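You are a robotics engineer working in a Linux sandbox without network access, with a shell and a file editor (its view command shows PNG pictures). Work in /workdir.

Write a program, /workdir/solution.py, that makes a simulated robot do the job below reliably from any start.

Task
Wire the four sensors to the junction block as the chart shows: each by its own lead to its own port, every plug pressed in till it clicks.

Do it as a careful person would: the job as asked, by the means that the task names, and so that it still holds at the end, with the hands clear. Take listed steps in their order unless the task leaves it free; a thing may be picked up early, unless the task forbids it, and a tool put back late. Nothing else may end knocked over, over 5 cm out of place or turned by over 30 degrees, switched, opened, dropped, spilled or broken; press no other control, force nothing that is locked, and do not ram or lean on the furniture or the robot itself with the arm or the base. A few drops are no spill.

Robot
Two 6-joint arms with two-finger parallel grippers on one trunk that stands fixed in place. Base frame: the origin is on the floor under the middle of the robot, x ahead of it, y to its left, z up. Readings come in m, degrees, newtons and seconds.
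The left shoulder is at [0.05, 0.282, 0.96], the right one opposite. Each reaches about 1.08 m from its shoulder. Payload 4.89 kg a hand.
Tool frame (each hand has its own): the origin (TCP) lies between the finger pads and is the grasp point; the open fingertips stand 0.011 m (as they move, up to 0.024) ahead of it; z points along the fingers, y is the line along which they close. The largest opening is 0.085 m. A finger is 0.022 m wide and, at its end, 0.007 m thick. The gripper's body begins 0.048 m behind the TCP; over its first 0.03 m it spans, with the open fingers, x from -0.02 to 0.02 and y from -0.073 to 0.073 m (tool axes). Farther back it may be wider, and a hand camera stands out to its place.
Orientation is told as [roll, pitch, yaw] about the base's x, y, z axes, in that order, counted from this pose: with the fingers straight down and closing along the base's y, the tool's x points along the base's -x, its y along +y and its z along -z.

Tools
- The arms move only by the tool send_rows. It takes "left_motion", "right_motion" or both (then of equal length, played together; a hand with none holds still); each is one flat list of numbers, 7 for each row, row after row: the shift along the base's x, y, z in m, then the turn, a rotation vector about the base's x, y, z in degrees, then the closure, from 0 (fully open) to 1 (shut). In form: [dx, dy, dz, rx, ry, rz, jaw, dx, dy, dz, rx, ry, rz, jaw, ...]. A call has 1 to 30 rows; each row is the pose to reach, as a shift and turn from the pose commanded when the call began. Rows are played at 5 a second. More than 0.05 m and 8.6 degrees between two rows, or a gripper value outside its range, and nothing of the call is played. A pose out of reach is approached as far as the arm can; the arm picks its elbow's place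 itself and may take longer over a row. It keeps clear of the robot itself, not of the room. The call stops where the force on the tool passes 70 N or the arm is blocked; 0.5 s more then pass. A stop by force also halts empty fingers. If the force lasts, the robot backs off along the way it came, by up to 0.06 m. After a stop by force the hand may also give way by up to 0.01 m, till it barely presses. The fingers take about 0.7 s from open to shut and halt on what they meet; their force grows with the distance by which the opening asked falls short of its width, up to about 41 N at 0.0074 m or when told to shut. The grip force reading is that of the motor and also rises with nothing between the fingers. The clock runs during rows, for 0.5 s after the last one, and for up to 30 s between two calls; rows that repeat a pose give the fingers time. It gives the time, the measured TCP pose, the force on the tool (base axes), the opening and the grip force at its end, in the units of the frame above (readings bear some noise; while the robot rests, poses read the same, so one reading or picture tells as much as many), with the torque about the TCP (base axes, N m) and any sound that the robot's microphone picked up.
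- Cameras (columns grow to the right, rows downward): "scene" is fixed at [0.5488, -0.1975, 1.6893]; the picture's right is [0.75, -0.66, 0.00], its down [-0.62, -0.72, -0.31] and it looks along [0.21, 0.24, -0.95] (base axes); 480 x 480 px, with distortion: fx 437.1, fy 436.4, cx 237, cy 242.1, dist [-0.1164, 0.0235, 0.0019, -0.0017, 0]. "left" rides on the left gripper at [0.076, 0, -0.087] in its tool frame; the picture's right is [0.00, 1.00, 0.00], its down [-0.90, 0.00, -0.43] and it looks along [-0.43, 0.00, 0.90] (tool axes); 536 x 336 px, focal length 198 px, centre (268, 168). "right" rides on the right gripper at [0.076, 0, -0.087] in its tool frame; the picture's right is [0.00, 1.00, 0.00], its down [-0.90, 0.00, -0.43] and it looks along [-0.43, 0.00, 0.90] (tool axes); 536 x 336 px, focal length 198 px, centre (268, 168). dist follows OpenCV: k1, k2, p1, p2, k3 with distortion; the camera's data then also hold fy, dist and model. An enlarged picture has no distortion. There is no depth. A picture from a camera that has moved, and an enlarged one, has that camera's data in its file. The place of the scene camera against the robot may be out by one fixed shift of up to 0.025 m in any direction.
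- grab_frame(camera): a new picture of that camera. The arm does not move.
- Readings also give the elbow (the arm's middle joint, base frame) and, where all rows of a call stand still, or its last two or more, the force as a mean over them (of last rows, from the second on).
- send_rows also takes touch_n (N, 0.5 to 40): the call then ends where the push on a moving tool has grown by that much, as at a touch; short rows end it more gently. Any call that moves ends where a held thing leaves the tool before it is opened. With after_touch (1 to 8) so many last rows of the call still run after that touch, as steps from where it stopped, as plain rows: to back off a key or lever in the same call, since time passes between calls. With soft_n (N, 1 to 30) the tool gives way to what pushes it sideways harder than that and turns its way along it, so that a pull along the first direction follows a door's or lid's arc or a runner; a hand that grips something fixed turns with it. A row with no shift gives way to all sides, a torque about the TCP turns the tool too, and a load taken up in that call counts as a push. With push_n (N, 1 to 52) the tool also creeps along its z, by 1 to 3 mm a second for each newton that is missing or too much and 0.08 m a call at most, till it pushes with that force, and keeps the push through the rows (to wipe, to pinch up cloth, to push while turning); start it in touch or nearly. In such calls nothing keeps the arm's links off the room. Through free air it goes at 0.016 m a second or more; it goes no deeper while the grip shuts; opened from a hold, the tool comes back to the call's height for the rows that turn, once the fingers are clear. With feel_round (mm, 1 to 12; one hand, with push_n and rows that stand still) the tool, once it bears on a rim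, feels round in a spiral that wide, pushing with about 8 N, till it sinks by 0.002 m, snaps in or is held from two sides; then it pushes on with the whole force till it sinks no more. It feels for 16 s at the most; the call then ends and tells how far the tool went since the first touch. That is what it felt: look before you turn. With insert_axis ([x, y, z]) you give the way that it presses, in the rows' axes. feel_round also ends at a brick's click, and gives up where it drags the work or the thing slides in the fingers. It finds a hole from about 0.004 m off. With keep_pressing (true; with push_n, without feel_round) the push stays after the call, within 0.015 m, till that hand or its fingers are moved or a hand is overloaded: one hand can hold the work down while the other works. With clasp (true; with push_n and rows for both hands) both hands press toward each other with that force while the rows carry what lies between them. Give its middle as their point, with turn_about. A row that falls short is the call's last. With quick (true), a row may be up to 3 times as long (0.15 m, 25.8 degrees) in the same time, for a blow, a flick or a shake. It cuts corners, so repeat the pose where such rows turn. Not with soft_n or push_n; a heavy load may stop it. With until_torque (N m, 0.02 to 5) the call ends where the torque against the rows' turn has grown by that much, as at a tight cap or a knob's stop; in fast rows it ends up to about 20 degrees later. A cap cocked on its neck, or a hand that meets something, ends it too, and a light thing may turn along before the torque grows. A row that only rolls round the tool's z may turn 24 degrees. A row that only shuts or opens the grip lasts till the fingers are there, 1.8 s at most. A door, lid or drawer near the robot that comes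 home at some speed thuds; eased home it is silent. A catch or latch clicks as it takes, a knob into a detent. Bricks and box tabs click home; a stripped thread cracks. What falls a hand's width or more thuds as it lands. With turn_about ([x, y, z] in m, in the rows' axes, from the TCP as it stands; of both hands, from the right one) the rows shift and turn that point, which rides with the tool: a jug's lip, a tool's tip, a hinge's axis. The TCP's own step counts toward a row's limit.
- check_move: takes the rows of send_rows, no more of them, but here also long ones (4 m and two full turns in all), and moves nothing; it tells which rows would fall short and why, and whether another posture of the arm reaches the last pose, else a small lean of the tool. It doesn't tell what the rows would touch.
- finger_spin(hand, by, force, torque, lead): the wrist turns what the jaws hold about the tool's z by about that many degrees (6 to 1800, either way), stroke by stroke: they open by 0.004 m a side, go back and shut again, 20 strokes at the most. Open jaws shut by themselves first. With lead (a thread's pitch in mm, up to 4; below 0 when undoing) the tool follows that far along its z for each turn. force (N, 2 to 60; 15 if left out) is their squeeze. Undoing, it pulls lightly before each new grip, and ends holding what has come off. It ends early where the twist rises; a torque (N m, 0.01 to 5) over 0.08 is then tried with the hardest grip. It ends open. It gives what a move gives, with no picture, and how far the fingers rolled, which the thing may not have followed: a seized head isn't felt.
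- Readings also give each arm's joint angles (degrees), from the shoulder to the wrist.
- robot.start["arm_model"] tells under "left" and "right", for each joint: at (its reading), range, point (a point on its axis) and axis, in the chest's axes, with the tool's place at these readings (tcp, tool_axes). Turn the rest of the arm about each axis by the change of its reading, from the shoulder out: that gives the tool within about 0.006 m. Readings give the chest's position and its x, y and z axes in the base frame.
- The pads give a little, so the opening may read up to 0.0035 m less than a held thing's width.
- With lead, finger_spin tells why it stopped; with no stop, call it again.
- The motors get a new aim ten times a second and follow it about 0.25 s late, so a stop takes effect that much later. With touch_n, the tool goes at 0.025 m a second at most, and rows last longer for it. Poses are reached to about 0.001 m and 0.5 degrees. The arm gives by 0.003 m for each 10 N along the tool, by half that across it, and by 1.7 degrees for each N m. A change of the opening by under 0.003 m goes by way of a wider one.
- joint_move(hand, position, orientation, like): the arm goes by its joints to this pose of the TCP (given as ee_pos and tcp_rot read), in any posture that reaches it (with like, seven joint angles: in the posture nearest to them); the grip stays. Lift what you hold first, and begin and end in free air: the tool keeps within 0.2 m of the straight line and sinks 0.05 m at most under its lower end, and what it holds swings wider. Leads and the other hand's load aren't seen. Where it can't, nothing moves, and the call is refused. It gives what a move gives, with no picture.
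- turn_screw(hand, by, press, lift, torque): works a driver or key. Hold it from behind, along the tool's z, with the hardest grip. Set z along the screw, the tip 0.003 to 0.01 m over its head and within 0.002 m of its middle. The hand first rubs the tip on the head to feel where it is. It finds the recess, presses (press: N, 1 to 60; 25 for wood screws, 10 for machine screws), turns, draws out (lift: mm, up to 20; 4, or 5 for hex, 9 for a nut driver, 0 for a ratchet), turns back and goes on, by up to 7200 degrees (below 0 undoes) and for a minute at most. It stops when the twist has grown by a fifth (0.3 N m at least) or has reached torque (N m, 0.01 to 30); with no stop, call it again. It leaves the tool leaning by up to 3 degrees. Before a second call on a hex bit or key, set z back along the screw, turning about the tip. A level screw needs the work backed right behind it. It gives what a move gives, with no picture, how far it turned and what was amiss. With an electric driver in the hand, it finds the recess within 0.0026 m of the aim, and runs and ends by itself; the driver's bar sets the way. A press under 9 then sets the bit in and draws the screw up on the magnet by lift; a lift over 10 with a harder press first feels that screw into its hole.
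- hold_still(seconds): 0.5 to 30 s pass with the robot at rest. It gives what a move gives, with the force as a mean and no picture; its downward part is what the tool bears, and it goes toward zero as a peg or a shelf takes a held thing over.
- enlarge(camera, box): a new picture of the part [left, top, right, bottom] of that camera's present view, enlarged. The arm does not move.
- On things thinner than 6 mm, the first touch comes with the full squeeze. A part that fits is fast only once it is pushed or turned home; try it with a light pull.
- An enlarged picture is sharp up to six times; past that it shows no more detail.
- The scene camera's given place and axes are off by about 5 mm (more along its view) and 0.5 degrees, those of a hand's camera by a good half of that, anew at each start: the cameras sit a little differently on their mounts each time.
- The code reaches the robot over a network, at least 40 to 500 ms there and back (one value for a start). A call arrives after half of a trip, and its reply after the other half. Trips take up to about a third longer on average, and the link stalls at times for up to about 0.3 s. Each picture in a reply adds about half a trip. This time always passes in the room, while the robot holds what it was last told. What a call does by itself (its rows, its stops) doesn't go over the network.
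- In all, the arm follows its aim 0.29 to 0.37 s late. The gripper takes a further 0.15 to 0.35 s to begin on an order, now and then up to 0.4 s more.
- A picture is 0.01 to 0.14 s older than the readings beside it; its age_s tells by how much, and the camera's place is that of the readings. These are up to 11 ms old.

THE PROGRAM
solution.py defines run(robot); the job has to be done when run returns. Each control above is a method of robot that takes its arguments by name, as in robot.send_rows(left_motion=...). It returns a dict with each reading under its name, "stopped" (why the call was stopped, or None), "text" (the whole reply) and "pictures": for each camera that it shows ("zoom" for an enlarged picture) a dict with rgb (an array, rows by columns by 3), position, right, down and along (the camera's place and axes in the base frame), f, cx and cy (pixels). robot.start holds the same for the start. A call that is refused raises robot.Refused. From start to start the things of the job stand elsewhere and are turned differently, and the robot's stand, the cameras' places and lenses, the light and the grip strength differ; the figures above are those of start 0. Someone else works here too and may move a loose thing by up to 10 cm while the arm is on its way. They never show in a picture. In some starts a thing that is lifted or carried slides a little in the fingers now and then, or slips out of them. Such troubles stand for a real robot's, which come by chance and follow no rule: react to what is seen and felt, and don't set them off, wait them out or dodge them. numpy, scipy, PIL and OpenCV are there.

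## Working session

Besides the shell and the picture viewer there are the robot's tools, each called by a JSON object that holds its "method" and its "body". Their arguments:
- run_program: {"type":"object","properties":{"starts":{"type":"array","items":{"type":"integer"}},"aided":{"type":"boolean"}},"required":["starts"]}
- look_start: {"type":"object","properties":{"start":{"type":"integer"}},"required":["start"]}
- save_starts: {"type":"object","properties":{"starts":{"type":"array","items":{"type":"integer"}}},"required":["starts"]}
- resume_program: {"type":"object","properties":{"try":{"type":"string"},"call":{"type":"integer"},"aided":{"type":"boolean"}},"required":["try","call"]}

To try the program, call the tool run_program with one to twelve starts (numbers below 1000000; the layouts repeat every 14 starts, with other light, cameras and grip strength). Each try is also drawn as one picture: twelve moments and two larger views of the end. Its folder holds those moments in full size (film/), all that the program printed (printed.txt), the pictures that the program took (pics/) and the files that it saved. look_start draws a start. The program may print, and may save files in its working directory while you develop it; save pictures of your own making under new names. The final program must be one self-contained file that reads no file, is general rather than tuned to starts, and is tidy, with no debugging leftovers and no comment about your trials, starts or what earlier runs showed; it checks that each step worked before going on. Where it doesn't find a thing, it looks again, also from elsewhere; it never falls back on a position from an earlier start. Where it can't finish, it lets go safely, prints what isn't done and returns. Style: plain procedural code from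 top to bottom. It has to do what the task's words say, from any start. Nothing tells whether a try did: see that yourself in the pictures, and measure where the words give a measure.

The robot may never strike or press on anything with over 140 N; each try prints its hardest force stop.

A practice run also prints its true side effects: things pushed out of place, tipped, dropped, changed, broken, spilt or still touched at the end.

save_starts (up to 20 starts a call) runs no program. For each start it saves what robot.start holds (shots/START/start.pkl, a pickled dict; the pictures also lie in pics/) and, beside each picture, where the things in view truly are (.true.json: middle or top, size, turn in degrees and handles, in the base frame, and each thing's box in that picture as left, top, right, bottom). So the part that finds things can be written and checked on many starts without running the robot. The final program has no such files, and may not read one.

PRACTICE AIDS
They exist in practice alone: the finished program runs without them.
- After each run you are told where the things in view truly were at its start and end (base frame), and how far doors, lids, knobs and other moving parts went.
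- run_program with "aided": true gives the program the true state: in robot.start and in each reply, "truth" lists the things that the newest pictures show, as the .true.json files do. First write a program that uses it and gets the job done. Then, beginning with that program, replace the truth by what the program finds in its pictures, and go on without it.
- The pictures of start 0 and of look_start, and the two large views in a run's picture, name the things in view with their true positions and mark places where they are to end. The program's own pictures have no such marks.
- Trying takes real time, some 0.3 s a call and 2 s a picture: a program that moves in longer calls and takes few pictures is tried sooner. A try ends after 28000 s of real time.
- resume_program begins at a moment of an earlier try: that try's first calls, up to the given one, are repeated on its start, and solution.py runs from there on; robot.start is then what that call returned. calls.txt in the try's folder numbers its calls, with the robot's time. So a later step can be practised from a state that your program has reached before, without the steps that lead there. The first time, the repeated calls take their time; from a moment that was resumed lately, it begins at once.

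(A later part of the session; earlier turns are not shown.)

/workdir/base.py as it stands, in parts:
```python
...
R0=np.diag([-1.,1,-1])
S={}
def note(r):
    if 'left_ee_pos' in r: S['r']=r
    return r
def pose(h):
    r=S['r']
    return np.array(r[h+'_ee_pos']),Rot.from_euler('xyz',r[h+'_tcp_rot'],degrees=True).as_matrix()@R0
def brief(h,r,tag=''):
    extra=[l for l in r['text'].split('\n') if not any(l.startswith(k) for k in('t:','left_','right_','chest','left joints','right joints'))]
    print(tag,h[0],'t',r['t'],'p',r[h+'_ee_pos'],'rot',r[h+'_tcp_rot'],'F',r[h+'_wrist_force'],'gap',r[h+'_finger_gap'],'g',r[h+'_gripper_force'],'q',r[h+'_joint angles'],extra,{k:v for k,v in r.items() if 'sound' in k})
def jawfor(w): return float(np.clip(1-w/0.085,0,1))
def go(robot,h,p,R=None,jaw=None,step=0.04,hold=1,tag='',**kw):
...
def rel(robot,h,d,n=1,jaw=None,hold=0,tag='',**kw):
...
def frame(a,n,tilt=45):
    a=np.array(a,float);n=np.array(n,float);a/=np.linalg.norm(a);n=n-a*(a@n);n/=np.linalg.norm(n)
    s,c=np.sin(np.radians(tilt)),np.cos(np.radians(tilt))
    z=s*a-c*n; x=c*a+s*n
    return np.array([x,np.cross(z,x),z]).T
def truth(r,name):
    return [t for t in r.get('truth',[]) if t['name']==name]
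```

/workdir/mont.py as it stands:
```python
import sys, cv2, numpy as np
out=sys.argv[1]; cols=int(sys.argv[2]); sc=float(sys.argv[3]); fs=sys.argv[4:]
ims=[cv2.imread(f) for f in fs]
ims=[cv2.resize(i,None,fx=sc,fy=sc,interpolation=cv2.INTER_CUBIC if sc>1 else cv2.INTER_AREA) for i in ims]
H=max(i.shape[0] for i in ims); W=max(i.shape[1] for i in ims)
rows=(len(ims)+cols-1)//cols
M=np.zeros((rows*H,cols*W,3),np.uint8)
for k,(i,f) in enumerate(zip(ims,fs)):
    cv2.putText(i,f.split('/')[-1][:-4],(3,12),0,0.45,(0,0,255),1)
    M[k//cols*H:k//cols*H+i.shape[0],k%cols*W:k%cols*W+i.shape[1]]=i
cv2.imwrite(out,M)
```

{"method": "resume_program", "body": {"try": "003_start0", "call": 25, "aided": true}}

```text
start 0: the program ran to its end; ended at 75 s after 27 calls; force stops 0; side effects: none; picture: runs/004_start0/film.png
truly, at the start (base frame, m): yellow lead middle [0.736, -0.018, 0.744]; yellow plug middle [0.722, 0.242, 0.747], turned 54.0 degrees; yellow plug middle [0.726, -0.277, 0.747], turned 50.0 degrees; blue lead middle [0.625, -0.013, 0.743]; blue plug middle [0.629, 0.247, 0.747], turned 55.0 degrees; blue plug middle [0.622, -0.273, 0.747], turned 35.0 degrees; orange lead middle [0.708, 0.07, 0.745]; orange plug middle [0.745, 0.326, 0.747], turned -1.0 degrees; orange plug middle [0.633, -0.179, 0.748], turned -180.0 degrees; green lead middle [0.681, 0.011, 0.744]; green plug middle [0.693, 0.269, 0.747], turned 172.0 degrees; green plug middle [0.705, -0.248, 0.747], turned 8.0 degrees
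truly, at the end (base frame, m): yellow lead middle [0.736, -0.018, 0.744]; yellow plug middle [0.722, 0.242, 0.748], turned 21.0 degrees; yellow plug middle [0.726, -0.277, 0.748], turned 32.0 degrees; blue lead middle [0.789, -0.032, 0.786]; blue plug middle [0.852, 0.166, 0.8], turned 7.0 degrees; blue plug middle [0.62, -0.21, 0.749], turned 155.0 degrees; orange lead middle [0.71, 0.07, 0.744]; orange plug middle [0.743, 0.327, 0.748], turned -2.0 degrees; orange plug middle [0.656, -0.184, 0.748], turned 178.0 degrees; green lead middle [0.682, 0.011, 0.744]; green plug middle [0.693, 0.269, 0.747], turned 171.0 degrees; green plug middle [0.705, -0.248, 0.747], turned 8.0 degrees
88, 1.0518]
right_tcp_rot: [0.1, -0.1, -0.1]
right_wrist_force: [0.2, 0.1, -0.7]
right_mean force: [-0.24, -0.25, -0.06]
right_ft_torque: [0.05, -0.02, 0.0]
right_finger_gap: 0.0852
right_gripper_force: 0.0
right_joint angles: [-19.3, -1.4, 0.0, 104.9, 103.5, 89.9, -19.2]
right_elbow: [0.0529, -0.4106, 1.3842]
left joints allow a turn about the tool's z of: [180.0, -160.0]
chest position: [-0.001, -0.0001, 0.9599]
chest axes: [[1.0, 0.0, 0.0009], [0.0, 1.0, 0.0001], [-0.0009, -0.0001, 1.0]]
[{'name': 'blue plug', 'centre': [0.839, 0.157, 0.815], 'size': [0.015, 0.015, 0.054], 'yaw': -2.0, 'tilt': 2, 'foot_top_z': [0.788, 0.842]}, {'name': 'blue plug', 'centre': [0.617, -0.207, 0.748], 'size': [0.015, 0.015, 0.054], 'yaw': 150.0, 'tilt': 88, 'foot_top_z': [0.739, 0.757]}]
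 l t 62.7 p [0.82, 0.1567, 0.8297] rot [0.2, -46.9, 0.1] F [1.2, 2.3, 28.7] gap 0.0148 g 40.7 q [12.3, 49.4, 0.0, 93.8, 189.4, 99.1, 8.5] [] {}
 l t 64.5 p [0.8201, 0.1564, 0.8297] rot [0.5, -46.7, 0.0] F [0.1, 3.4, 26.0] gap 0.0148 g 40.4 q [12.4, 49.4, 0.0, 93.7, 188.9, 99.5, 8.6] [] {}
 l t 66.1 p [0.8203, 0.1565, 0.8299] rot [0.4, -46.4, 0.0] F [-0.4, 2.7, 23.1] gap 0.0148 g 40.3 q [12.3, 49.3, 0.0, 93.6, 188.4, 99.3, 8.6] [] {}
 l t 69.1 p [0.8202, 0.1565, 0.8301] rot [0.4, -46.4, 0.0] F [-0.6, 0.8, -0.4] gap 0.0276 g 0.1 q [12.3, 49.2, 0.0, 93.7, 188.6, 99.3, 8.6] [] {}
[{'name': 'blue plug', 'centre': [0.852, 0.166, 0.8], 'size': [0.015, 0.015, 0.054], 'yaw': 7.0, 'tilt': 70, 'foot_top_z': [0.781, 0.819]}, {'name': 'blue plug', 'centre': [0.62, -0.21, 0.749], 'size': [0.015, 0.015, 0.054], 'yaw': 155.0, 'tilt': 86, 'foot_top_z': [0.736, 0.761]}]
 l t 71.6 p [0.7684, 0.157, 0.8467] rot [0.3, -45.0, 0.1] F [0.0, 0.0, 0.9] gap 0.0276 g 0.1 q [13.3, 43.0, 0.0, 102.5, 189.7, 99.7, 9.5] [] {}
[{'name': 'blue plug', 'centre': [0.852, 0.166, 0.8], 'size': [0.015, 0.015, 0.054], 'yaw': 7.0, 'tilt': 70, 'foot_top_z': [0.781, 0.819]}, {'name': 'blue plug', 'centre': [0.62, -0.21, 0.749], 'size': [0.015, 0.015, 0.054], 'yaw': 155.0, 'tilt': 86, 'foot_top_z': [0.736, 0.761]}]
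 l t 74.3 p [0.6718, 0.2084, 0.9482] rot [0.1, -44.7, 0.0] F [0.3, -0.6, 0.2] gap 0.0276 g 0.1 q [9.8, 21.3, 0.0, 120.0, 185.5, 97.0, 7.0] [] {}
[{'name': 'blue plug', 'centre': [0.852, 0.166, 0.8], 'size': [0.015, 0.015, 0.054], 'yaw': 7.0, 'tilt': 70, 'foot_top_z': [0.781, 0.819]}, {'name': 'blue plug', 'centre': [0.62, -0.21, 0.749], 'size': [0.015, 0.015, 0.054], 'yaw': 155.0, 'tilt': 86, 'foot_top_z': [0.736, 0.761]}]
```

```bash
cd /workdir; P=runs/004_start0/pics; ls $P/*.png | xargs -n1 basename | tr '\n' ' '; head -22 runs/004_start0/printed.txt | cut -c1-500; python3 mont.py v/a.png 3 1 $(ls $P/*.png | tail -n 5)
```

```text
031_right.png 035_zoom.png 053_zoom.png 060_zoom.png 062_left.png 064_left.png touch l t 37.5 p [0.8188, 0.1575, 0.8316] rot [0.3, -44.7, -0.1] F [0.0, 0.7, 0.9] gap 0.0148 g 41.0 q [12.1, 48.3, 0.0, 93.7, 186.0, 98.6, 8.6] ["stopped in row 11 (left hand): the force on the tool changed by as much as was asked; the commanded pose now lies on the row's line, as far along as the tool got"] {}
dict_keys(['stopped', 'text', 't', 'left_ee_pos', 'left_tcp_rot', 'left_wrist_force', 'left_ft_torque', 'left_finger_gap', 'left_gripper_force', 'left_joint angles', 'left_elbow', 'right_ee_pos', 'right_tcp_rot', 'right_wrist_force', 'right_ft_torque', 'right_finger_gap', 'right_gripper_force', 'right_joint angles', 'right_elbow', "left joints allow a turn about the tool's z of", 'chest position', 'chest axes', 'stopped in row 11 (left hand)', 'truth', 'pictures'])
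 l t 39.6 p [0.8187, 0.1576, 0.8315] rot [0.1, -44.8, -0.1] F [-1.7, -1.4, 4.5] gap 0.0148 g 40.6 q [12.0, 48.3, 0.0, 93.8, 186.2, 98.5, 8.5] [] {}
 l t 41.2 p [0.8188, 0.1578, 0.8315] rot [0.1, -44.9, -0.1] F [-2.0, -1.1, 6.5] gap 0.0148 g 40.4 q [12.0, 48.4, 0.0, 93.8, 186.4, 98.5, 8.5] [] {}
 l t 42.8 p [0.8188, 0.1578, 0.8314] rot [0.2, -45.1, -0.1] F [-0.5, -0.2, 7.3] gap 0.0148 g 40.5 q [12.1, 48.4, 0.0, 93.8, 186.7, 98.7, 8.5] [] {}
 l t 44.5 p [0.8188, 0.1577, 0.8313] rot [0.2, -45.2, -0.1] F [-0.1, -0.3, 10.8] gap 0.0148 g 41.0 q [12.1, 48.5, 0.0, 93.8, 186.9, 98.7, 8.5] [] {}
 l t 46.0 p [0.8187, 0.1577, 0.8312] rot [0.2, -45.5, -0.1] F [-0.6, 0.6, 12.5] gap 0.0148 g 40.7 q [12.1, 48.6, 0.0, 93.9, 187.2, 98.8, 8.5] [] {}
 l t 47.6 p [0.8187, 0.1576, 0.8312] rot [0.2, -45.6, 0.0] F [-0.8, 0.4, 14.7] gap 0.0148 g 40.5 q [12.1, 48.7, 0.0, 93.9, 187.4, 98.8, 8.5] [] {}
 l t 49.3 p [0.819, 0.1573, 0.8311] rot [0.4, -45.6, -0.1] F [-3.0, 2.7, 17.7] gap 0.0148 g 40.9 q [12.2, 48.7, 0.0, 93.7, 187.3, 99.0, 8.6] [] {}
 l t 50.9 p [0.8189, 0.1573, 0.831] rot [0.2, -45.9, 0.0] F [-1.9, 0.9, 20.0] gap 0.0148 g 40.8 q [12.2, 48.8, 0.0, 93.8, 187.9, 98.9, 8.5] [] {}
 l t 52.5 p [0.8191, 0.1572, 0.831] rot [0.2, -46.0, 0.0] F [-2.0, 0.8, 20.0] gap 0.0148 g 40.6 q [12.2, 48.9, 0.0, 93.8, 187.9, 98.9, 8.5] [] {}
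 l t 54.1 p [0.8191, 0.1571, 0.8309] rot [0.2, -46.1, 0.0] F [-2.8, 2.2, 23.3] gap 0.0148 g 40.4 q [12.2, 49.0, 0.0, 93.8, 188.2, 99.0, 8.6] [] {}
 l t 55.8 p [0.8191, 0.1571, 0.8308] rot [0.2, -46.4, 0.0] F [-2.3, 1.4, 25.8] gap 0.0148 g 40.7 q [12.2, 49.1, 0.0, 93.9, 188.6, 99.0, 8.5] [] {}
 l t 57.4 p [0.8189, 0.1568, 0.8306] rot [0.3, -46.7, 0.1] F [-2.0, 2.9, 30.1] gap 0.0148 g 41.1 q [12.3, 49.2, 0.0, 93.9, 189.0, 99.3, 8.6] [] {}
 l t 59.0 p [0.8189, 0.1567, 0.8306] rot [0.3, -46.8, 0.1] F [-2.2, 2.7, 30.8] gap 0.0148 g 40.6 q [12.3, 49.3, 0.0, 93.9, 189.2, 99.3, 8.6] [] {}
 l t 60.6 p [0.82, 0.1567, 0.8296] rot [0.2, -47.0, 0.1] F [-0.7, 2.0, 32.4] gap 0.0148 g 40.7 q [12.3, 49.5, 0.0, 93.8, 189.6, 99.2, 8.5] [] {}
t: 60.6
left_ee_pos: [0.82, 0.1567, 0.8296]
left_tcp_rot: [0.2, -47.0, 0.1]
left_wrist_force: [-0.7, 2.0, 32.4]
left_mean force: [-1.1, 2.23, 32.44]
left_ft_torque: [0.08, -0.61, 0.02]
```

View /workdir/v/a.png

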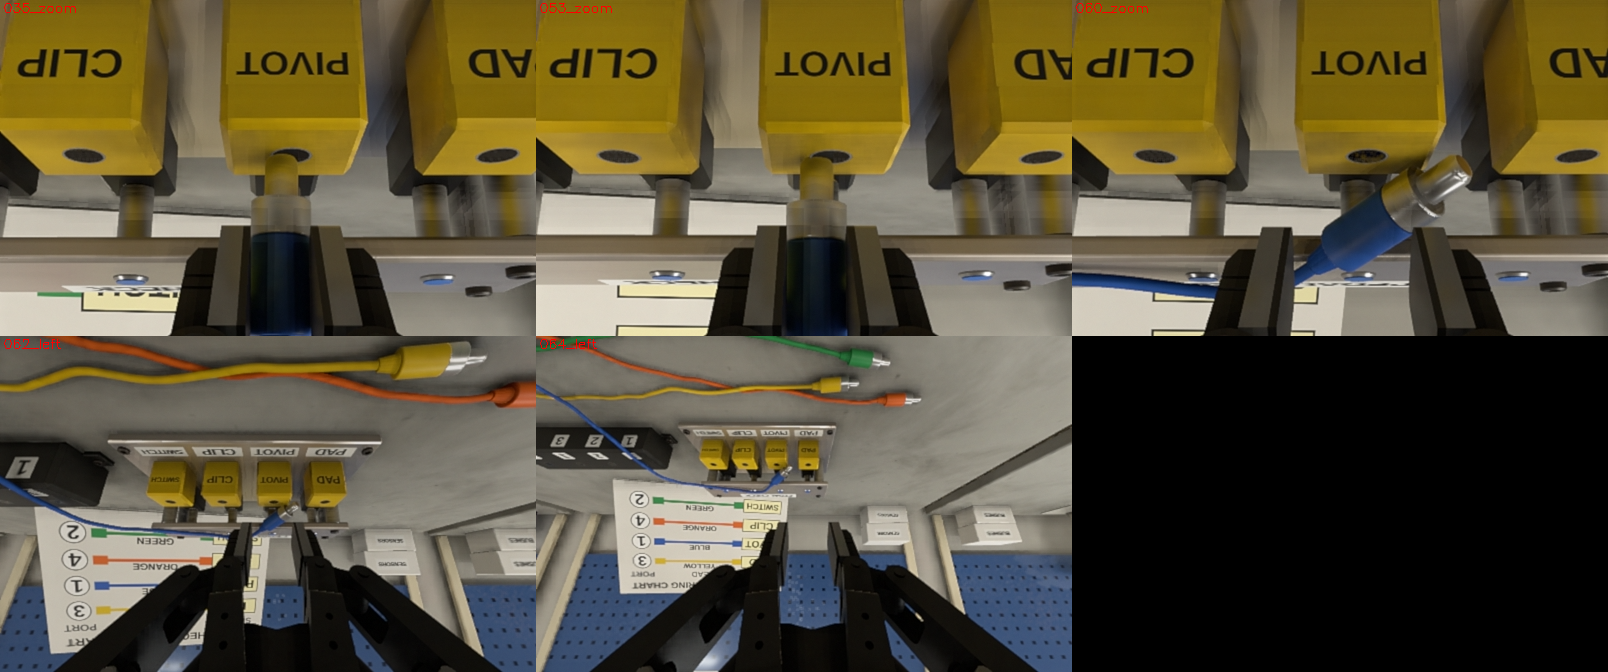

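```bash
cd /workdir; cat > e2.py <<'EOF'
def run(robot):
    note(robot.hold_still(seconds=0.5))
    h='left'; S[h+'jaw']=1
    r=rel(robot,h,[0,0.002,-0.007],hold=2)
    robot.enlarge(camera=h,box=[223,130,313,186])
    r=rel(robot,h,[0,0,-0.03],n=20,touch_n=4,tag='touch')
    r=robot.enlarge(camera=h,box=[223,130,313,186]);print(truth(r,'blue plug')[0])
    r=rel(robot,h,[0,0,0],hold=4,push_n=25,feel_round=4,insert_axis=[0,0,-1],tag='feel')
    r=robot.enlarge(camera=h,box=[178,110,358,222]);print(truth(r,'blue plug')[0])
    for i in range(4):
        r=rel(robot,h,[0,0,-0.004],hold=2)
        if r[h+'_wrist_force'][2]>35: break
    r=robot.enlarge(camera=h,box=[178,110,358,222]);print(truth(r,'blue plug')[0])
EOF
cat base.py e2.py > solution.py
```

```text
(no output)
```

{"method": "resume_program", "body": {"try": "003_start0", "call": 25, "aided": true}}

```text
start 0: the program ran to its end; ended at 53 s after 12 calls; force stops 0; side effects: sl blue lead a is still touched; picture: runs/005_start0/film.png
truly, at the start (base frame, m): yellow lead middle [0.736, -0.018, 0.744]; yellow plug middle [0.722, 0.242, 0.747], turned 54.0 degrees; yellow plug middle [0.726, -0.277, 0.747], turned 50.0 degrees; blue lead middle [0.625, -0.013, 0.743]; blue plug middle [0.629, 0.247, 0.747], turned 55.0 degrees; blue plug middle [0.622, -0.273, 0.747], turned 35.0 degrees; orange lead middle [0.708, 0.07, 0.745]; orange plug middle [0.745, 0.326, 0.747], turned -1.0 degrees; orange plug middle [0.633, -0.179, 0.748], turned -180.0 degrees; green lead middle [0.681, 0.011, 0.744]; green plug middle [0.693, 0.269, 0.747], turned 172.0 degrees; green plug middle [0.705, -0.248, 0.747], turned 8.0 degrees
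truly, at the end (base frame, m): yellow lead middle [0.736, -0.018, 0.744]; yellow plug middle [0.726, -0.277, 0.748], turned 166.0 degrees; blue lead middle [0.764, -0.013, 0.8]; blue plug middle [0.835, 0.161, 0.803], turned -3.0 degrees; blue plug middle [0.618, -0.207, 0.748], turned 150.0 degrees; orange lead middle [0.711, 0.07, 0.744]; orange plug middle [0.746, 0.326, 0.748], turned -147.0 degrees; orange plug middle [0.655, -0.184, 0.748], turned -84.0 degrees; green lead middle [0.682, 0.011, 0.744]; green plug middle [0.705, -0.248, 0.747], turned 8.0 degrees; wiring chart middle [1.107, -0.06, 0.873], turned -101.0 degrees
 l t 36.1 p [0.819, 0.1598, 0.8359] rot [0.3, -44.6, -0.1] F [0.3, 0.8, -0.3] gap 0.0147 g 40.6 q [11.9, 47.7, 0.0, 93.9, 185.6, 98.5, 8.4] [] {}
touch l t 38.8 p [0.8195, 0.1594, 0.8317] rot [0.3, -44.7, -0.1] F [0.3, -0.3, 1.1] gap 0.0147 g 40.6 q [11.9, 48.3, 0.0, 93.7, 186.1, 98.5, 8.4] ["stopped in row 7 (left hand): the force on the tool changed by as much as was asked; the commanded pose now lies on the row's line, as far along as the tool got"] {}
{'name': 'blue plug', 'centre': [0.838, 0.16, 0.815], 'size': [0.015, 0.015, 0.054], 'yaw': -3.0, 'tilt': 2, 'foot_top_z': [0.788, 0.842]}
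feel l t 45.9 p [0.8156, 0.1606, 0.8184] rot [-0.3, -47.7, 0.2] F [1.0, -0.3, 3.1] gap 0.0147 g 41.0 q [11.9, 50.4, 0.0, 95.1, 192.5, 98.7, 8.3] ['the left tool went since the first touch: [-0.0037, 0.0011, -0.0131]', 'heard: snap', 'stopped in row 5 (left hand): it sank and bears again, or is held from two sides; the commanded pose is now the measured one'] {}
{'name': 'blue plug', 'centre': [0.835, 0.161, 0.803], 'size': [0.015, 0.015, 0.054], 'yaw': -3.0, 'tilt': 0, 'foot_top_z': [0.776, 0.83]}
 l t 47.9 p [0.8155, 0.1607, 0.8184] rot [-0.3, -47.8, 0.3] F [-2.8, -1.0, 7.4] gap 0.0147 g 41.1 q [11.9, 50.5, 0.0, 95.1, 192.7, 98.7, 8.2] [] {}
 l t 49.5 p [0.8155, 0.1607, 0.8183] rot [-0.2, -48.0, 0.2] F [-3.6, -0.4, 14.0] gap 0.0147 g 40.6 q [11.9, 50.6, 0.0, 95.1, 193.1, 98.7, 8.2] [] {}
 l t 51.2 p [0.8154, 0.1607, 0.8181] rot [-0.2, -48.4, 0.1] F [-3.8, 0.0, 20.8] gap 0.0147 g 40.4 q [12.0, 50.8, 0.0, 95.1, 193.6, 98.8, 8.1] [] {}
 l t 52.8 p [0.8154, 0.1606, 0.8179] rot [-0.1, -48.9, 0.2] F [-3.1, 2.1, 27.5] gap 0.0147 g 41.2 q [12.0, 51.0, 0.0, 95.2, 194.4, 99.1, 8.1] [] {}
{'name': 'blue plug', 'centre': [0.835, 0.161, 0.803], 'size': [0.015, 0.015, 0.054], 'yaw': -3.0, 'tilt': 0, 'foot_top_z': [0.776, 0.83]}
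```

```bash
cd /workdir; tail -3 runs/005_start0/calls.txt; cat > vis0.py <<'EOF'
HUE={'yellow':47,'orange':17,'green':137,'blue':218}
def project(c,P):
    d=np.asarray(P,float)-c['position']
    z=d@c['along']; z=np.where(z>1e-3,z,1e-3)
    x=(d@c['right'])/z; y=(d@c['down'])/z
    if 'dist' in c:
        k1,k2,p1,p2,k3=c['dist']; r2=np.minimum(x*x+y*y,1.5); g=1+k1*r2+k2*r2**2+k3*r2**3
        x,y=x*g+2*p1*x*y+p2*(r2+2*x*x),y*g+p1*(r2+2*y*y)+2*p2*x*y
    return np.stack([c['f']*x+c['cx']-.5,c.get('fy',c['f'])*y+c['cy']-.5],-1)
def colour_mask(rgb,name):
    hsv=cv2.cvtColor(rgb.astype(np.float32)/255,cv2.COLOR_RGB2HSV)
    dh=np.abs((hsv[...,0]-HUE[name]+180)%360-180)
    tol={'yellow':13,'orange':13,'green':35,'blue':25}[name]
    return ((dh<tol)&(hsv[...,1]>0.45)&(hsv[...,2]>0.12)).astype(np.float32)
def templates():
    g=np.arange(-30,31); X,Y=np.meshgrid(g,g,indexing='ij'); out=[]
    for a in np.radians(np.arange(0,360,5)):
        s=X*np.cos(a)+Y*np.sin(a); t=np.abs(-X*np.sin(a)+Y*np.cos(a))
        body=(np.abs(s)<=10)&(t<=6.5); tail=(s<-11)&(s>-24)&(t<=2)
        front=(s>13)&(s<24)&(t<8); side=(np.abs(s)<12)&(t>10)&(t<14)|(s<-15)&(s>-22)&(t>6)&(t<11)
        out.append((a,(0.75*body/body.sum()+0.25*tail/tail.sum()-0.5*front/front.sum()-0.6*side/side.sum()).astype(np.float32)))
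    return out
def find_plugs(c,name,lo,hi,z=0.7475,thr=0.6):
    xs=np.arange(lo[0],hi[0],0.001); ys=np.arange(lo[1],hi[1],0.001)
    X,Y=np.meshgrid(xs,ys,indexing='ij')
    uv=project(c,np.stack([X,Y,np.full_like(X,z)],-1)).astype(np.float32)
    top=cv2.remap(c['rgb'],uv[...,0],uv[...,1],cv2.INTER_LINEAR)
    m=colour_mask(top,name)
    T=templates()
    sc=np.array([cv2.filter2D(m,-1,t,borderType=cv2.BORDER_CONSTANT) for a,t in T])
    best=sc.max(0); out=[]
    while best.max()>thr:
        i,j=np.unravel_index(best.argmax(),best.shape); a=T[sc[:,i,j].argmax()][0]
        out.append((float(best[i,j]),np.array([xs[i],ys[j],z]),np.array([np.cos(a),np.sin(a),0])))
        best[max(i-12,0):i+13,max(j-12,0):j+13]=0
    return out
EOF
cat > e3.py <<'EOF'
corner=np.array([-0.011,0,0.0235])
def pick(robot,h,name,near):
    s=1 if h=='left' else -1
    go(robot,h,[0.62,0.3*s,1.0],R0,jaw=0)
    r=robot.grab_frame(camera=h)
    ps=find_plugs(r['pictures'][h],name,[0.55,-0.6],[0.82,0.6]); print(ps, [t['centre'] for t in truth(r,name+' plug')])
    ps=[p for p in ps if abs(p[1][1]-near)<0.15]
    _,c,a=ps[0]
    for hh in (0.07,0.03):
        R=frame(a,[0,0,1]); tcp=c-0.002*a+[0,0,-0.0065]-R@corner
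        go(robot,h,tcp+[0,0,hh]-a*hh*0.3,R,jaw=jawfor(0.028))
        r=robot.enlarge(camera=h,box=[134,84,402,252])
        ps=find_plugs(r['pictures']['zoom'],name,c[:2]-0.06,c[:2]+0.06,thr=0.4); print(ps)
        _,c,a=ps[0]
    R=frame(a,[0,0,1]); tcp=c-0.002*a+[0,0,-0.0065]-R@corner
    go(robot,h,tcp+[0,0,0.012],R)
    rel(robot,h,[0,0,-0.02],n=10,touch_n=3,tag='touch')
    rel(robot,h,[0,0,0.001],hold=1)
    rel(robot,h,[0,0,0],jaw=1,hold=2,tag='close')
    rel(robot,h,[0,0,0.08],n=4,hold=1,tag='lift')
    robot.enlarge(camera=h,box=[223,150,313,206])
def insert(robot,h,sock,name,az=0):
    n=-np.array([np.cos(np.radians(az)),np.sin(np.radians(az)),0])
    R=frame([0,0,-1],n)
    c=np.array(sock)+[0,0,0.034]
    tcp=c-0.007*n-R@corner
    go(robot,h,tcp+0.07*n+[0,0,0.07],R)
    go(robot,h,tcp+[0,0,0.04],R)
    go(robot,h,tcp+[0,0,0.008],R)
    go(robot,h,tcp+[0,0,0.006],R)
    robot.grab_frame(camera=h)
    r=rel(robot,h,[0,0,-0.02],n=12,touch_n=4,tag='touch')
    r=rel(robot,h,[0,0,0],hold=4,push_n=25,feel_round=4,insert_axis=[0,0,-1],tag='feel')
    release(robot,h,name)
def release(robot,h,name):
    p,R=pose(h)
    rel(robot,h,[0,0,0],jaw=jawfor(0.028),hold=2)
    d=-R[:,2]; d[2]=0.3
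    rel(robot,h,0.1*d,n=8)
    robot.grab_frame(camera=h)
    go(robot,h,[0.55,0.35 if h=='left' else -0.35,1.0],R0,jaw=0)
    r=robot.grab_frame(camera='scene');print([t['centre'] for t in truth(r,name+' plug')])
def run(robot):
    note(robot.hold_still(seconds=0.5))
    h='left'; S[h+'jaw']=1
    release(robot,h,'blue')
    pick(robot,'right','blue',-0.21)
    insert(robot,'right',[0.8372,-0.0552,0.782],'blue')
    go(robot,'right',[0.6,-0.1,0.9],frame([0,0,-1],[-1,0,0]))
    robot.grab_frame(camera='right')
EOF
cat base.py vis0.py e3.py > solution.py
```

```text
35 51.2 s send_rows
36 52.8 s send_rows
37 53.2 s enlarge
```

{"method": "resume_program", "body": {"try": "005_start0", "call": 31, "aided": true}}

```text
start 0: the program ran to its end; ended at 113 s after 32 calls; force stops 0; side effects: none; picture: runs/006_start0/film.png
truly, at the start (base frame, m): yellow lead middle [0.736, -0.018, 0.744]; yellow plug middle [0.722, 0.242, 0.747], turned 54.0 degrees; yellow plug middle [0.726, -0.277, 0.747], turned 50.0 degrees; blue lead middle [0.625, -0.013, 0.743]; blue plug middle [0.629, 0.247, 0.747], turned 55.0 degrees; blue plug middle [0.622, -0.273, 0.747], turned 35.0 degrees; orange lead middle [0.708, 0.07, 0.745]; orange plug middle [0.745, 0.326, 0.747], turned -1.0 degrees; orange plug middle [0.633, -0.179, 0.748], turned -180.0 degrees; green lead middle [0.681, 0.011, 0.744]; green plug middle [0.693, 0.269, 0.747], turned 172.0 degrees; green plug middle [0.705, -0.248, 0.747], turned 8.0 degrees
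truly, at the end (base frame, m): yellow lead middle [0.736, -0.018, 0.744]; yellow plug middle [0.721, 0.242, 0.748], turned 6.0 degrees; yellow plug middle [0.725, -0.277, 0.748], turned 174.0 degrees; blue lead middle [0.881, 0.031, 0.917]; blue plug middle [0.835, 0.161, 0.803], turned -3.0 degrees; blue plug middle [0.834, -0.057, 0.803], turned 99.0 degrees; orange lead middle [0.71, 0.07, 0.745]; orange plug middle [0.746, 0.326, 0.748], turned -176.0 degrees; orange plug middle [0.654, -0.183, 0.748], turned -13.0 degrees; green lead middle [0.682, 0.011, 0.744]; green plug middle [0.693, 0.269, 0.747], turned 171.0 degrees; green plug middle [0.705, -0.248, 0.747], turned 8.0 degrees
ed by as much as was asked; the commanded pose now lies on the row's line, as far along as the tool got"] {}
 r t 77.2 p [0.6277, -0.1925, 0.7656] rot [0.0, 45.0, 59.9] F [-0.1, -0.1, 0.4] gap 0.0279 g 0.0 q [19.6, 52.7, 0.0, 71.5, 86.8, 117.2, -30.9] [] {}
close r t 79.2 p [0.6278, -0.1925, 0.7657] rot [0.0, 45.0, 59.9] F [-0.8, -0.3, 0.7] gap 0.0151 g 41.1 q [19.6, 52.7, 0.0, 71.5, 86.8, 117.2, -30.9] [] {}
lift r t 81.1 p [0.6292, -0.1926, 0.8458] rot [0.0, 45.0, 59.8] F [-0.8, -0.4, -0.9] gap 0.0151 g 40.4 q [19.6, 47.1, 0.0, 69.0, 78.7, 117.2, -30.9] [] {}
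 r t 85.7 p [0.7491, -0.0557, 0.8953] rot [-0.1, -45.4, 0.2] F [-0.1, -0.5, -0.3] gap 0.0148 g 40.7 q [23.0, 40.6, 0.0, 96.2, 179.8, 106.2, 16.5] [] {}
 r t 87.3 p [0.8195, -0.0544, 0.8641] rot [0.1, -44.7, -0.1] F [0.5, 0.8, -1.2] gap 0.0148 g 41.1 q [20.7, 49.3, 0.0, 84.1, 176.2, 104.4, 15.1] [] {}
 r t 88.7 p [0.8192, -0.0571, 0.8328] rot [-0.4, -45.2, 0.2] F [-0.3, 0.0, 0.4] gap 0.0148 g 41.0 q [20.6, 52.3, 0.0, 84.4, 179.9, 104.7, 14.7] [] {}
 r t 90.1 p [0.8198, -0.0558, 0.8328] rot [-0.1, -45.1, -0.1] F [-0.1, -1.6, 3.7] gap 0.0148 g 40.7 q [20.7, 52.3, 0.0, 84.1, 179.6, 104.6, 15.0] [] {}
touch r t 92.1 p [0.8203, -0.0548, 0.833] rot [0.0, -44.8, -0.1] F [-0.9, -1.0, 2.2] gap 0.0148 g 41.1 q [20.6, 52.3, 0.0, 83.9, 179.2, 104.4, 15.0] ["stopped in row 3 (right hand): the force on the tool changed by as much as was asked; the commanded pose now lies on the row's line, as far along as the tool got"] {}
feel r t 100.8 p [0.816, -0.0569, 0.8205] rot [-0.3, -46.9, -0.3] F [0.4, -0.2, 1.5] gap 0.0148 g 41.1 q [20.9, 53.8, 0.0, 85.1, 183.8, 105.5, 14.8] ['the right tool went since the first touch: [-0.0041, -0.0021, -0.0124]', 'heard: snap', 'stopped in row 5 (right hand): it sank and bears again, or is held from two sides; the commanded pose is now the measured one'] {}
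 r t 102.9 p [0.8161, -0.057, 0.8205] rot [-0.2, -46.9, -0.3] F [0.2, 0.8, -1.0] gap 0.0284 g 0.0 q [20.9, 53.8, 0.0, 85.1, 183.7, 105.5, 14.9] [] {}
 r t 105.5 p [0.7434, -0.057, 0.8504] rot [-0.2, -46.9, -0.3] F [0.1, 0.3, 0.4] gap 0.0284 g 0.0 q [23.4, 45.3, 0.0, 97.7, 187.3, 107.2, 16.7] [] {}
 r t 109.3 p [0.5499, -0.348, 0.9978] rot [0.0, 0.1, 0.3] F [0.4, 0.1, 0.0] gap 0.0844 g 0.1 q [-7.3, 1.7, 0.0, 110.0, 111.6, 90.0, -7.6] [] {}
[[0.835, 0.161, 0.803], [0.834, -0.057, 0.803]]
 r t 112.4 p [0.5964, -0.1014, 0.9] rot [0.0, -44.8, -0.4] F [0.8, -0.5, 0.0] gap 0.0844 g 0.0 q [25.1, 26.4, 0.0, 122.4, 190.7, 107.6, 18.7] [] {}
```

```bash
cd /workdir; P=runs/006_start0/pics; ls $P/*.png | xargs -n1 basename | tr '\n' ' '; head -14 runs/006_start0/printed.txt | cut -c1-300; python3 mont.py v/a.png 3 0.9 $(ls $P/*.png | tail -n 10)
```

```text
046_left.png 048_scene.png 050_right.png 053_zoom.png 055_zoom.png 063_zoom.png 069_right.png 076_right.png 079_scene.png 081_right.png  l t 49.1 p [0.8158, 0.1608, 0.8176] rot [0.1, -47.1, -0.2] F [0.5, -0.9, -0.3] gap 0.0285 g 0.1 q [11.9, 50.3, 0.0, 94.9, 191.7, 98.6, 8.0] [] {}
 l t 51.8 p [0.7422, 0.162, 0.8476] rot [0.1, -47.2, -0.2] F [-0.4, -0.8, -0.3] gap 0.0285 g 0.0 q [13.4, 41.7, 0.0, 107.8, 195.9, 99.7, 9.0] [] {}
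 l t 55.2 p [0.5493, 0.3485, 1.0025] rot [0.0, 0.2, -0.1] F [-0.6, -0.3, -0.6] gap 0.0849 g 0.1 q [-7.4, 1.4, 0.0, 109.5, 110.8, 90.0, -7.5] [] {}
[[0.835, 0.161, 0.803], [0.618, -0.207, 0.748]]
 r t 58.1 p [0.6199, -0.3002, 1.0025] rot [0.0, 0.0, 0.0] F [0.2, 0.6, -0.4] gap 0.0852 g 0.2 q [-1.5, 11.9, 0.0, 97.8, 109.6, 90.0, -1.4] [] {}
[(0.9751680493354797, array([ 0.625 , -0.201 ,  0.7475]), array([-0.5736, -0.8192,  0.    ])), (0.6532869338989258, array([ 0.631 , -0.188 ,  0.7475]), array([0.342 , 0.9397, 0.    ]))] [[0.835, 0.161, 0.803], [0.618, -0.207, 0.748]]
 r t 67.7 p [0.6446, -0.1727, 0.8338] rot [0.2, 45.1, 55.3] F [0.1, 0.1, 0.6] gap 0.028 g 0.0 q [19.8, 52.2, 0.0, 60.8, 73.6, 114.1, -26.7] [] {}
[(1.0, array([ 0.622 , -0.204 ,  0.7475]), array([-0.5  , -0.866,  0.   ])), (0.7367324829101562, array([ 0.628 , -0.191 ,  0.7475]), array([0.1736, 0.9848, 0.    ])), (0.48563218116760254, array([ 0.648 , -0.168 ,  0.7475]), array([0.6428, 0.766 , 0.    ])), (0.4507506191730499, array([ 0.635 , -0.
 r t 70.5 p [0.63, -0.1898, 0.7941] rot [0.0, 45.0, 59.9] F [1.1, 0.2, -0.1] gap 0.0275 g 0.1 q [19.8, 50.9, 0.0, 70.1, 83.6, 117.1, -30.8] [] {}
[(1.0, array([ 0.622 , -0.203 ,  0.7475]), array([-0.5  , -0.866,  0.   ])), (0.7315372824668884, array([ 0.629 , -0.19  ,  0.7475]), array([0.4226, 0.9063, 0.    ])), (0.45176681876182556, array([ 0.618 , -0.216 ,  0.7475]), array([-0.342 , -0.9397,  0.    ])), (0.4199734926223755, array([ 0.635 , 
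 r t 73.2 p [0.6279, -0.1925, 0.7784] rot [0.0, 45.0, 59.9] F [-0.2, 0.6, 0.8] gap 0.0275 g 0.1 q [19.6, 51.7, 0.0, 71.3, 85.6, 117.2, -30.9] [] {}
touch r t 75.8 p [0.6276, -0.1926, 0.7643] rot [0.0, 45.0, 59.9] F [0.2, 0.3, 0.1] gap 0.0279 g 0.0 q [19.6, 52.8, 0.0, 71.5, 86.9, 117.2, -30.9] ["stopped in row 9 (right hand): the force on the tool changed by as much as was asked; the commanded pose now lies on the row's line, as far along as the
 r t 77.2 p [0.6277, -0.1925, 0.7656] rot [0.0, 45.0, 59.9] F [-0.1, -0.1, 0.4] gap 0.0279 g 0.0 q [19.6, 52.7, 0.0, 71.5, 86.8, 117.2, -30.9] [] {}
close r t 79.2 p [0.6278, -0.1925, 0.7657] rot [0.0, 45.0, 59.9] F [-0.8, -0.3, 0.7] gap 0.0151 g 41.1 q [19.6, 52.7, 0.0, 71.5, 86.8, 117.2, -30.9] [] {}
```

View /workdir/v/a.png

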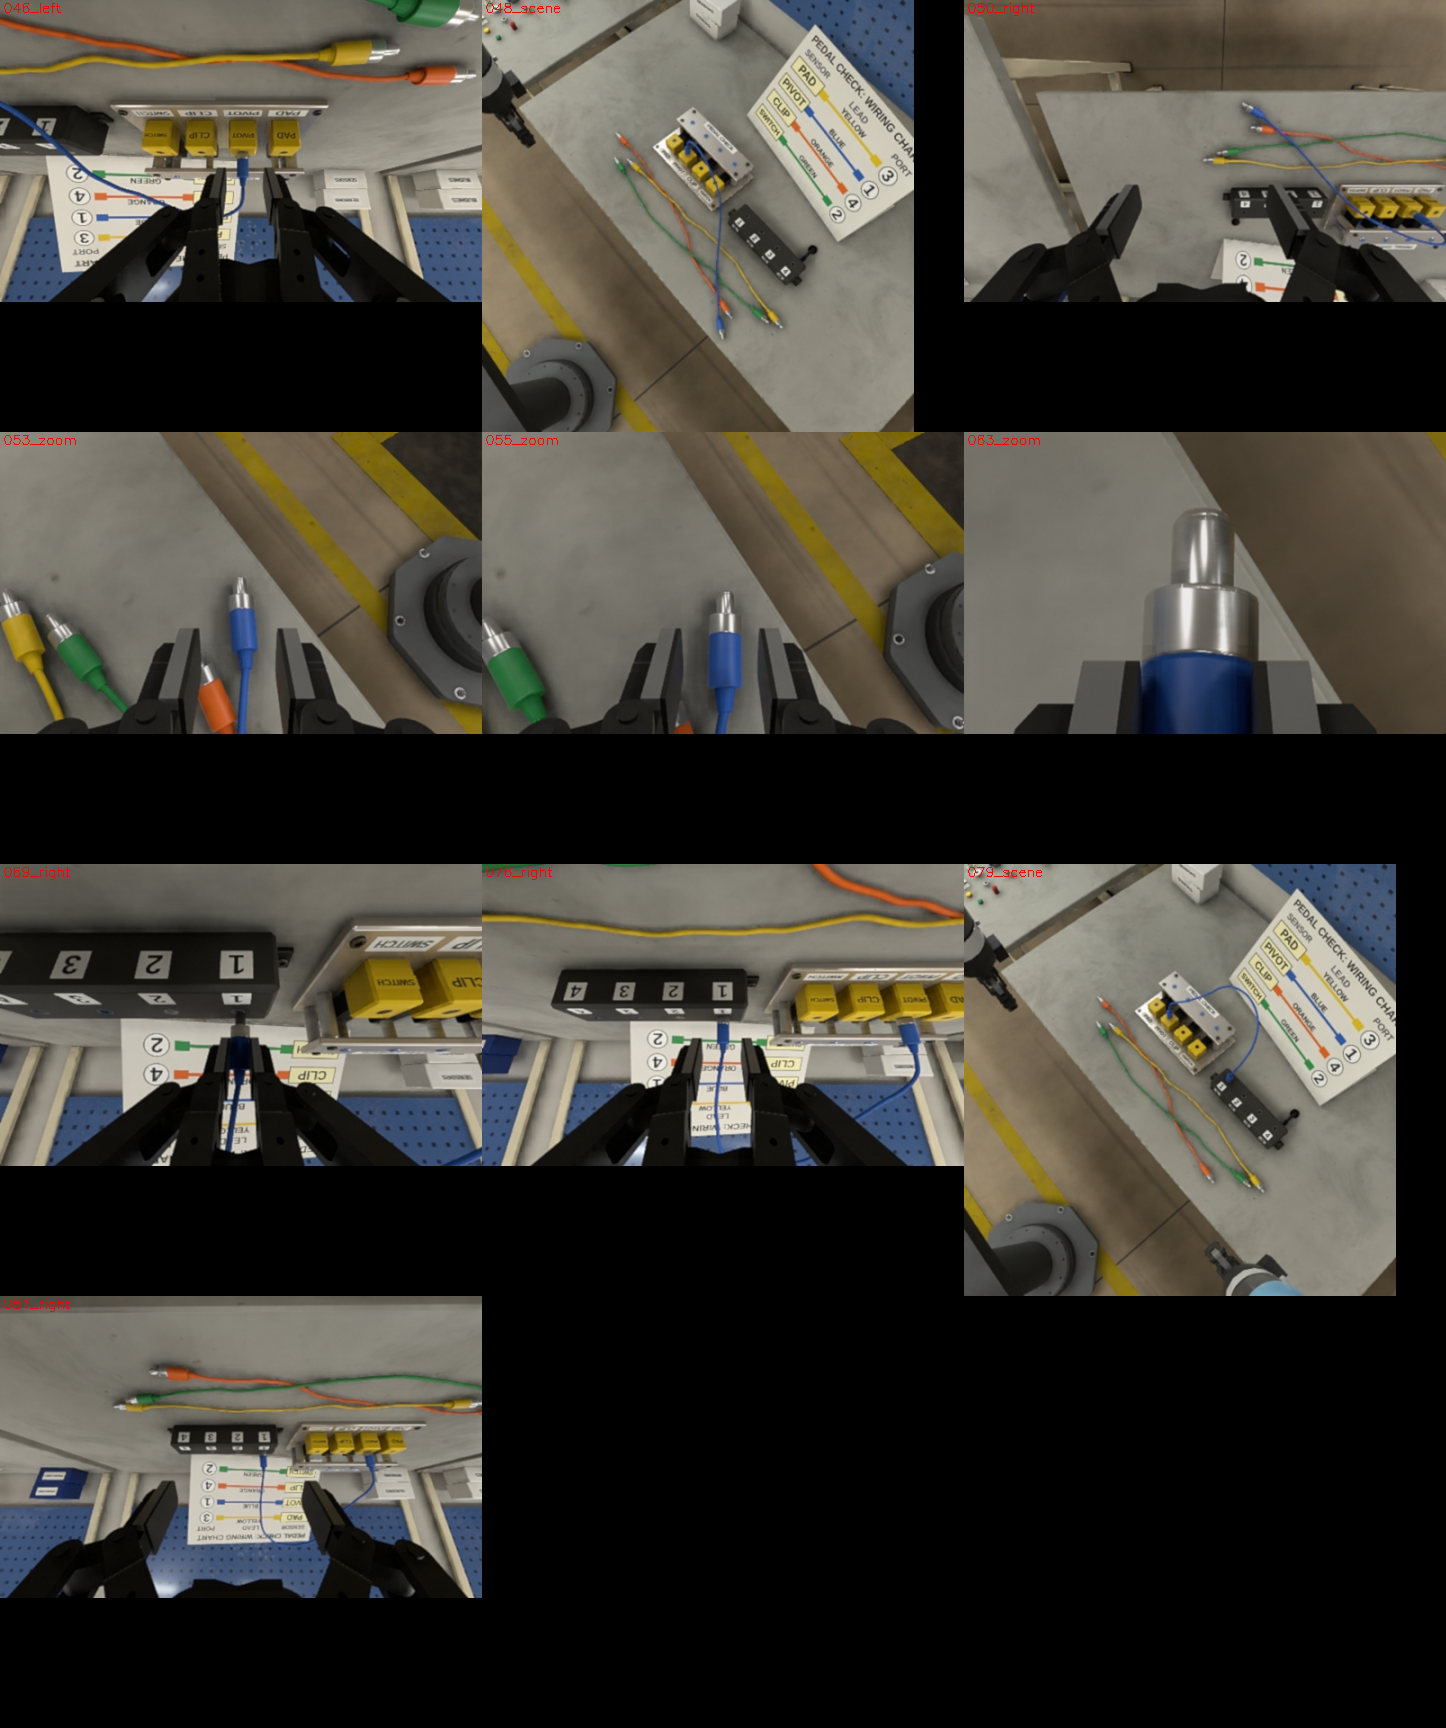

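```bash
cd /workdir; tail -1 runs/006_start0/calls.txt; python3 - <<'EOF'
s=open('e3.py').read()
s=s[:s.index('def run(')]+'''def run(robot):
    note(robot.hold_still(seconds=0.5))
    go(robot,'right',[0.55,-0.35,1.0],R0,jaw=0)
    for name,ys,yp in [('green',0.059,-0.109),('yellow',0.212,-0.161),('orange',0.110,-0.213)]:
        print('=====',name)
        pick(robot,'left',name,0.26)
        insert(robot,'left',[0.835,ys,0.788],name)
        pick(robot,'right',name,-0.22)
        insert(robot,'right',[0.834,yp,0.788],name)
    go(robot,'right',[0.6,-0.1,0.9],frame([0,0,-1],[-1,0,0]))
    robot.grab_frame(camera='right')
'''
s=s.replace("c-0.007*n","c-0.0075*n").replace("print(ps)","print(ps[0])").replace("print(ps,","print(ps[:2],")
open('e3.py','w').write(s)
EOF
sed -i 's/^    print(tag,h\[0\]/    if tag: print(tag,h[0]/; s/extra=\[l for l/extra=[l[:70] for l/' base.py
cat base.py vis0.py e3.py > solution.py
```

```text
63 112.7 s grab_frame
```

{"method": "resume_program", "body": {"try": "006_start0", "call": 63, "aided": true}}

```text
start 0: the program ran to its end; ended at 481 s after 148 calls; force stops 1, the hardest at 70 N; side effects: none; picture: runs/007_start0/film.png
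truly, at the start (base frame, m): yellow lead middle [0.736, -0.018, 0.744]; yellow plug middle [0.722, 0.242, 0.747], turned 54.0 degrees; yellow plug middle [0.726, -0.277, 0.747], turned 50.0 degrees; blue lead middle [0.625, -0.013, 0.743]; blue plug middle [0.629, 0.247, 0.747], turned 55.0 degrees; blue plug middle [0.622, -0.273, 0.747], turned 35.0 degrees; orange lead middle [0.708, 0.07, 0.745]; orange plug middle [0.745, 0.326, 0.747], turned -1.0 degrees; orange plug middle [0.633, -0.179, 0.748], turned -180.0 degrees; green lead middle [0.681, 0.011, 0.744]; green plug middle [0.693, 0.269, 0.747], turned 172.0 degrees; green plug middle [0.705, -0.248, 0.747], turned 8.0 degrees
truly, at the end (base frame, m): yellow lead middle [0.807, 0.023, 0.795]; yellow plug middle [0.835, 0.213, 0.803], turned -2.0 degrees; yellow plug middle [0.737, -0.215, 0.748], turned 171.0 degrees; blue lead middle [0.945, 0.019, 0.8]; blue plug middle [0.835, 0.161, 0.803], turned -3.0 degrees; blue plug middle [0.959, -0.201, 0.748], turned 163.0 degrees; orange lead middle [0.851, -0.057, 0.916]; orange plug middle [0.835, 0.109, 0.803], turned -179.0 degrees; orange plug middle [0.835, -0.214, 0.809], turned -53.0 degrees; green lead middle [0.822, -0.155, 0.778]; green plug middle [0.862, 0.08, 0.782], turned -162.0 degrees; green plug middle [0.651, -0.286, 0.748], turned -82.0 degrees
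3115, 0.8441] rot [0.1, 45.0, -89.9] F [0.4, -0.2, 0.2] gap 0.0147 g 40.4 q [11.6, 46.8, 0.0, 76.7, 112.2, 133.8, -73.8] ['stops so far: 1, the hardest at 70 N'] {}
touch l t 408.8 p [0.8185, 0.1103, 0.8304] rot [-0.1, -44.9, -0.3] F [0.3, 0.1, 1.1] gap 0.0147 g 41.0 q [16.0, 50.1, 0.0, 89.9, 183.8, 100.9, 11.3] ['stops so far: 1, the hardest at 70 N', 'stopped in row 7 (left hand): the force on the tool changed by as much'] {}
feel l t 414.5 p [0.8165, 0.1088, 0.8175] rot [-0.4, -47.8, 0.3] F [-1.2, 0.5, 3.3] gap 0.0147 g 40.6 q [16.5, 52.4, 0.0, 90.5, 189.6, 102.0, 11.4] ['the left tool went since the first touch: [-0.0018, -0.0016, -0.0128]', 'heard: snap', 'stops so far: 1, the hardest at 70 N', 'stopped in row 5 (left hand): it sank and bears again, or is held from'] {}
[[0.835, 0.109, 0.803], [0.629, -0.214, 0.748]]
[(1.0, array([ 0.64  , -0.212 ,  0.7475]), array([-0.9063, -0.4226,  0.    ])), (0.7645964026451111, array([ 0.806 , -0.109 ,  0.7475]), array([0.766 , 0.6428, 0.    ]))] [[0.835, 0.109, 0.803], [0.629, -0.214, 0.748]]
(1.0, array([ 0.635 , -0.213 ,  0.7475]), array([-0.9397, -0.342 ,  0.    ]))
(1.0, array([ 0.636 , -0.214 ,  0.7475]), array([-0.9397, -0.342 ,  0.    ]))
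touch r t 441.4 p [0.6464, -0.2112, 0.7645] rot [-0.4, 45.0, 19.9] F [-0.7, 0.4, 1.1] gap 0.0275 g 0.0 q [10.0, 58.2, 0.0, 58.8, 72.5, 97.3, -7.0] ['stops so far: 1, the hardest at 70 N', 'stopped in row 9 (right hand): the force on the tool changed by as muc'] {}
close r t 445.0 p [0.6468, -0.2104, 0.7656] rot [-0.4, 44.9, 19.8] F [0.5, 0.3, 0.0] gap 0.015 g 41.3 q [10.1, 58.2, 0.0, 58.6, 72.4, 97.3, -6.9] ['stops so far: 1, the hardest at 70 N'] {}
lift r t 447.0 p [0.6461, -0.2115, 0.8453] rot [-0.4, 44.9, 19.8] F [0.2, 0.5, -0.1] gap 0.015 g 40.9 q [10.0, 53.1, 0.0, 56.1, 64.7, 97.3, -7.0] ['stops so far: 1, the hardest at 70 N'] {}
touch r t 457.8 p [0.8165, -0.214, 0.8379] rot [-0.3, -45.3, 0.3] F [0.2, 0.0, 1.8] gap 0.015 g 40.3 q [6.9, 46.0, 0.0, 98.3, 189.3, 95.0, 4.7] ['stops so far: 1, the hardest at 70 N', 'stopped in row 4 (right hand): the force on the tool changed by as muc'] {}
feel r t 469.3 p [0.8165, -0.2146, 0.8235] rot [1.6, -48.5, -0.2] F [-2.4, 1.1, 4.2] gap 0.015 g 40.4 q [6.4, 48.7, 0.0, 99.2, 196.3, 93.3, 4.3] ['the right tool went since the first touch: [0.0002, -0.0004, -0.0135]', 'stops so far: 1, the hardest at 70 N', 'stopped in row 5 (right hand): it sank and bears again, or is held fro'] {}
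[[0.835, 0.109, 0.803], [0.835, -0.214, 0.809]]
```

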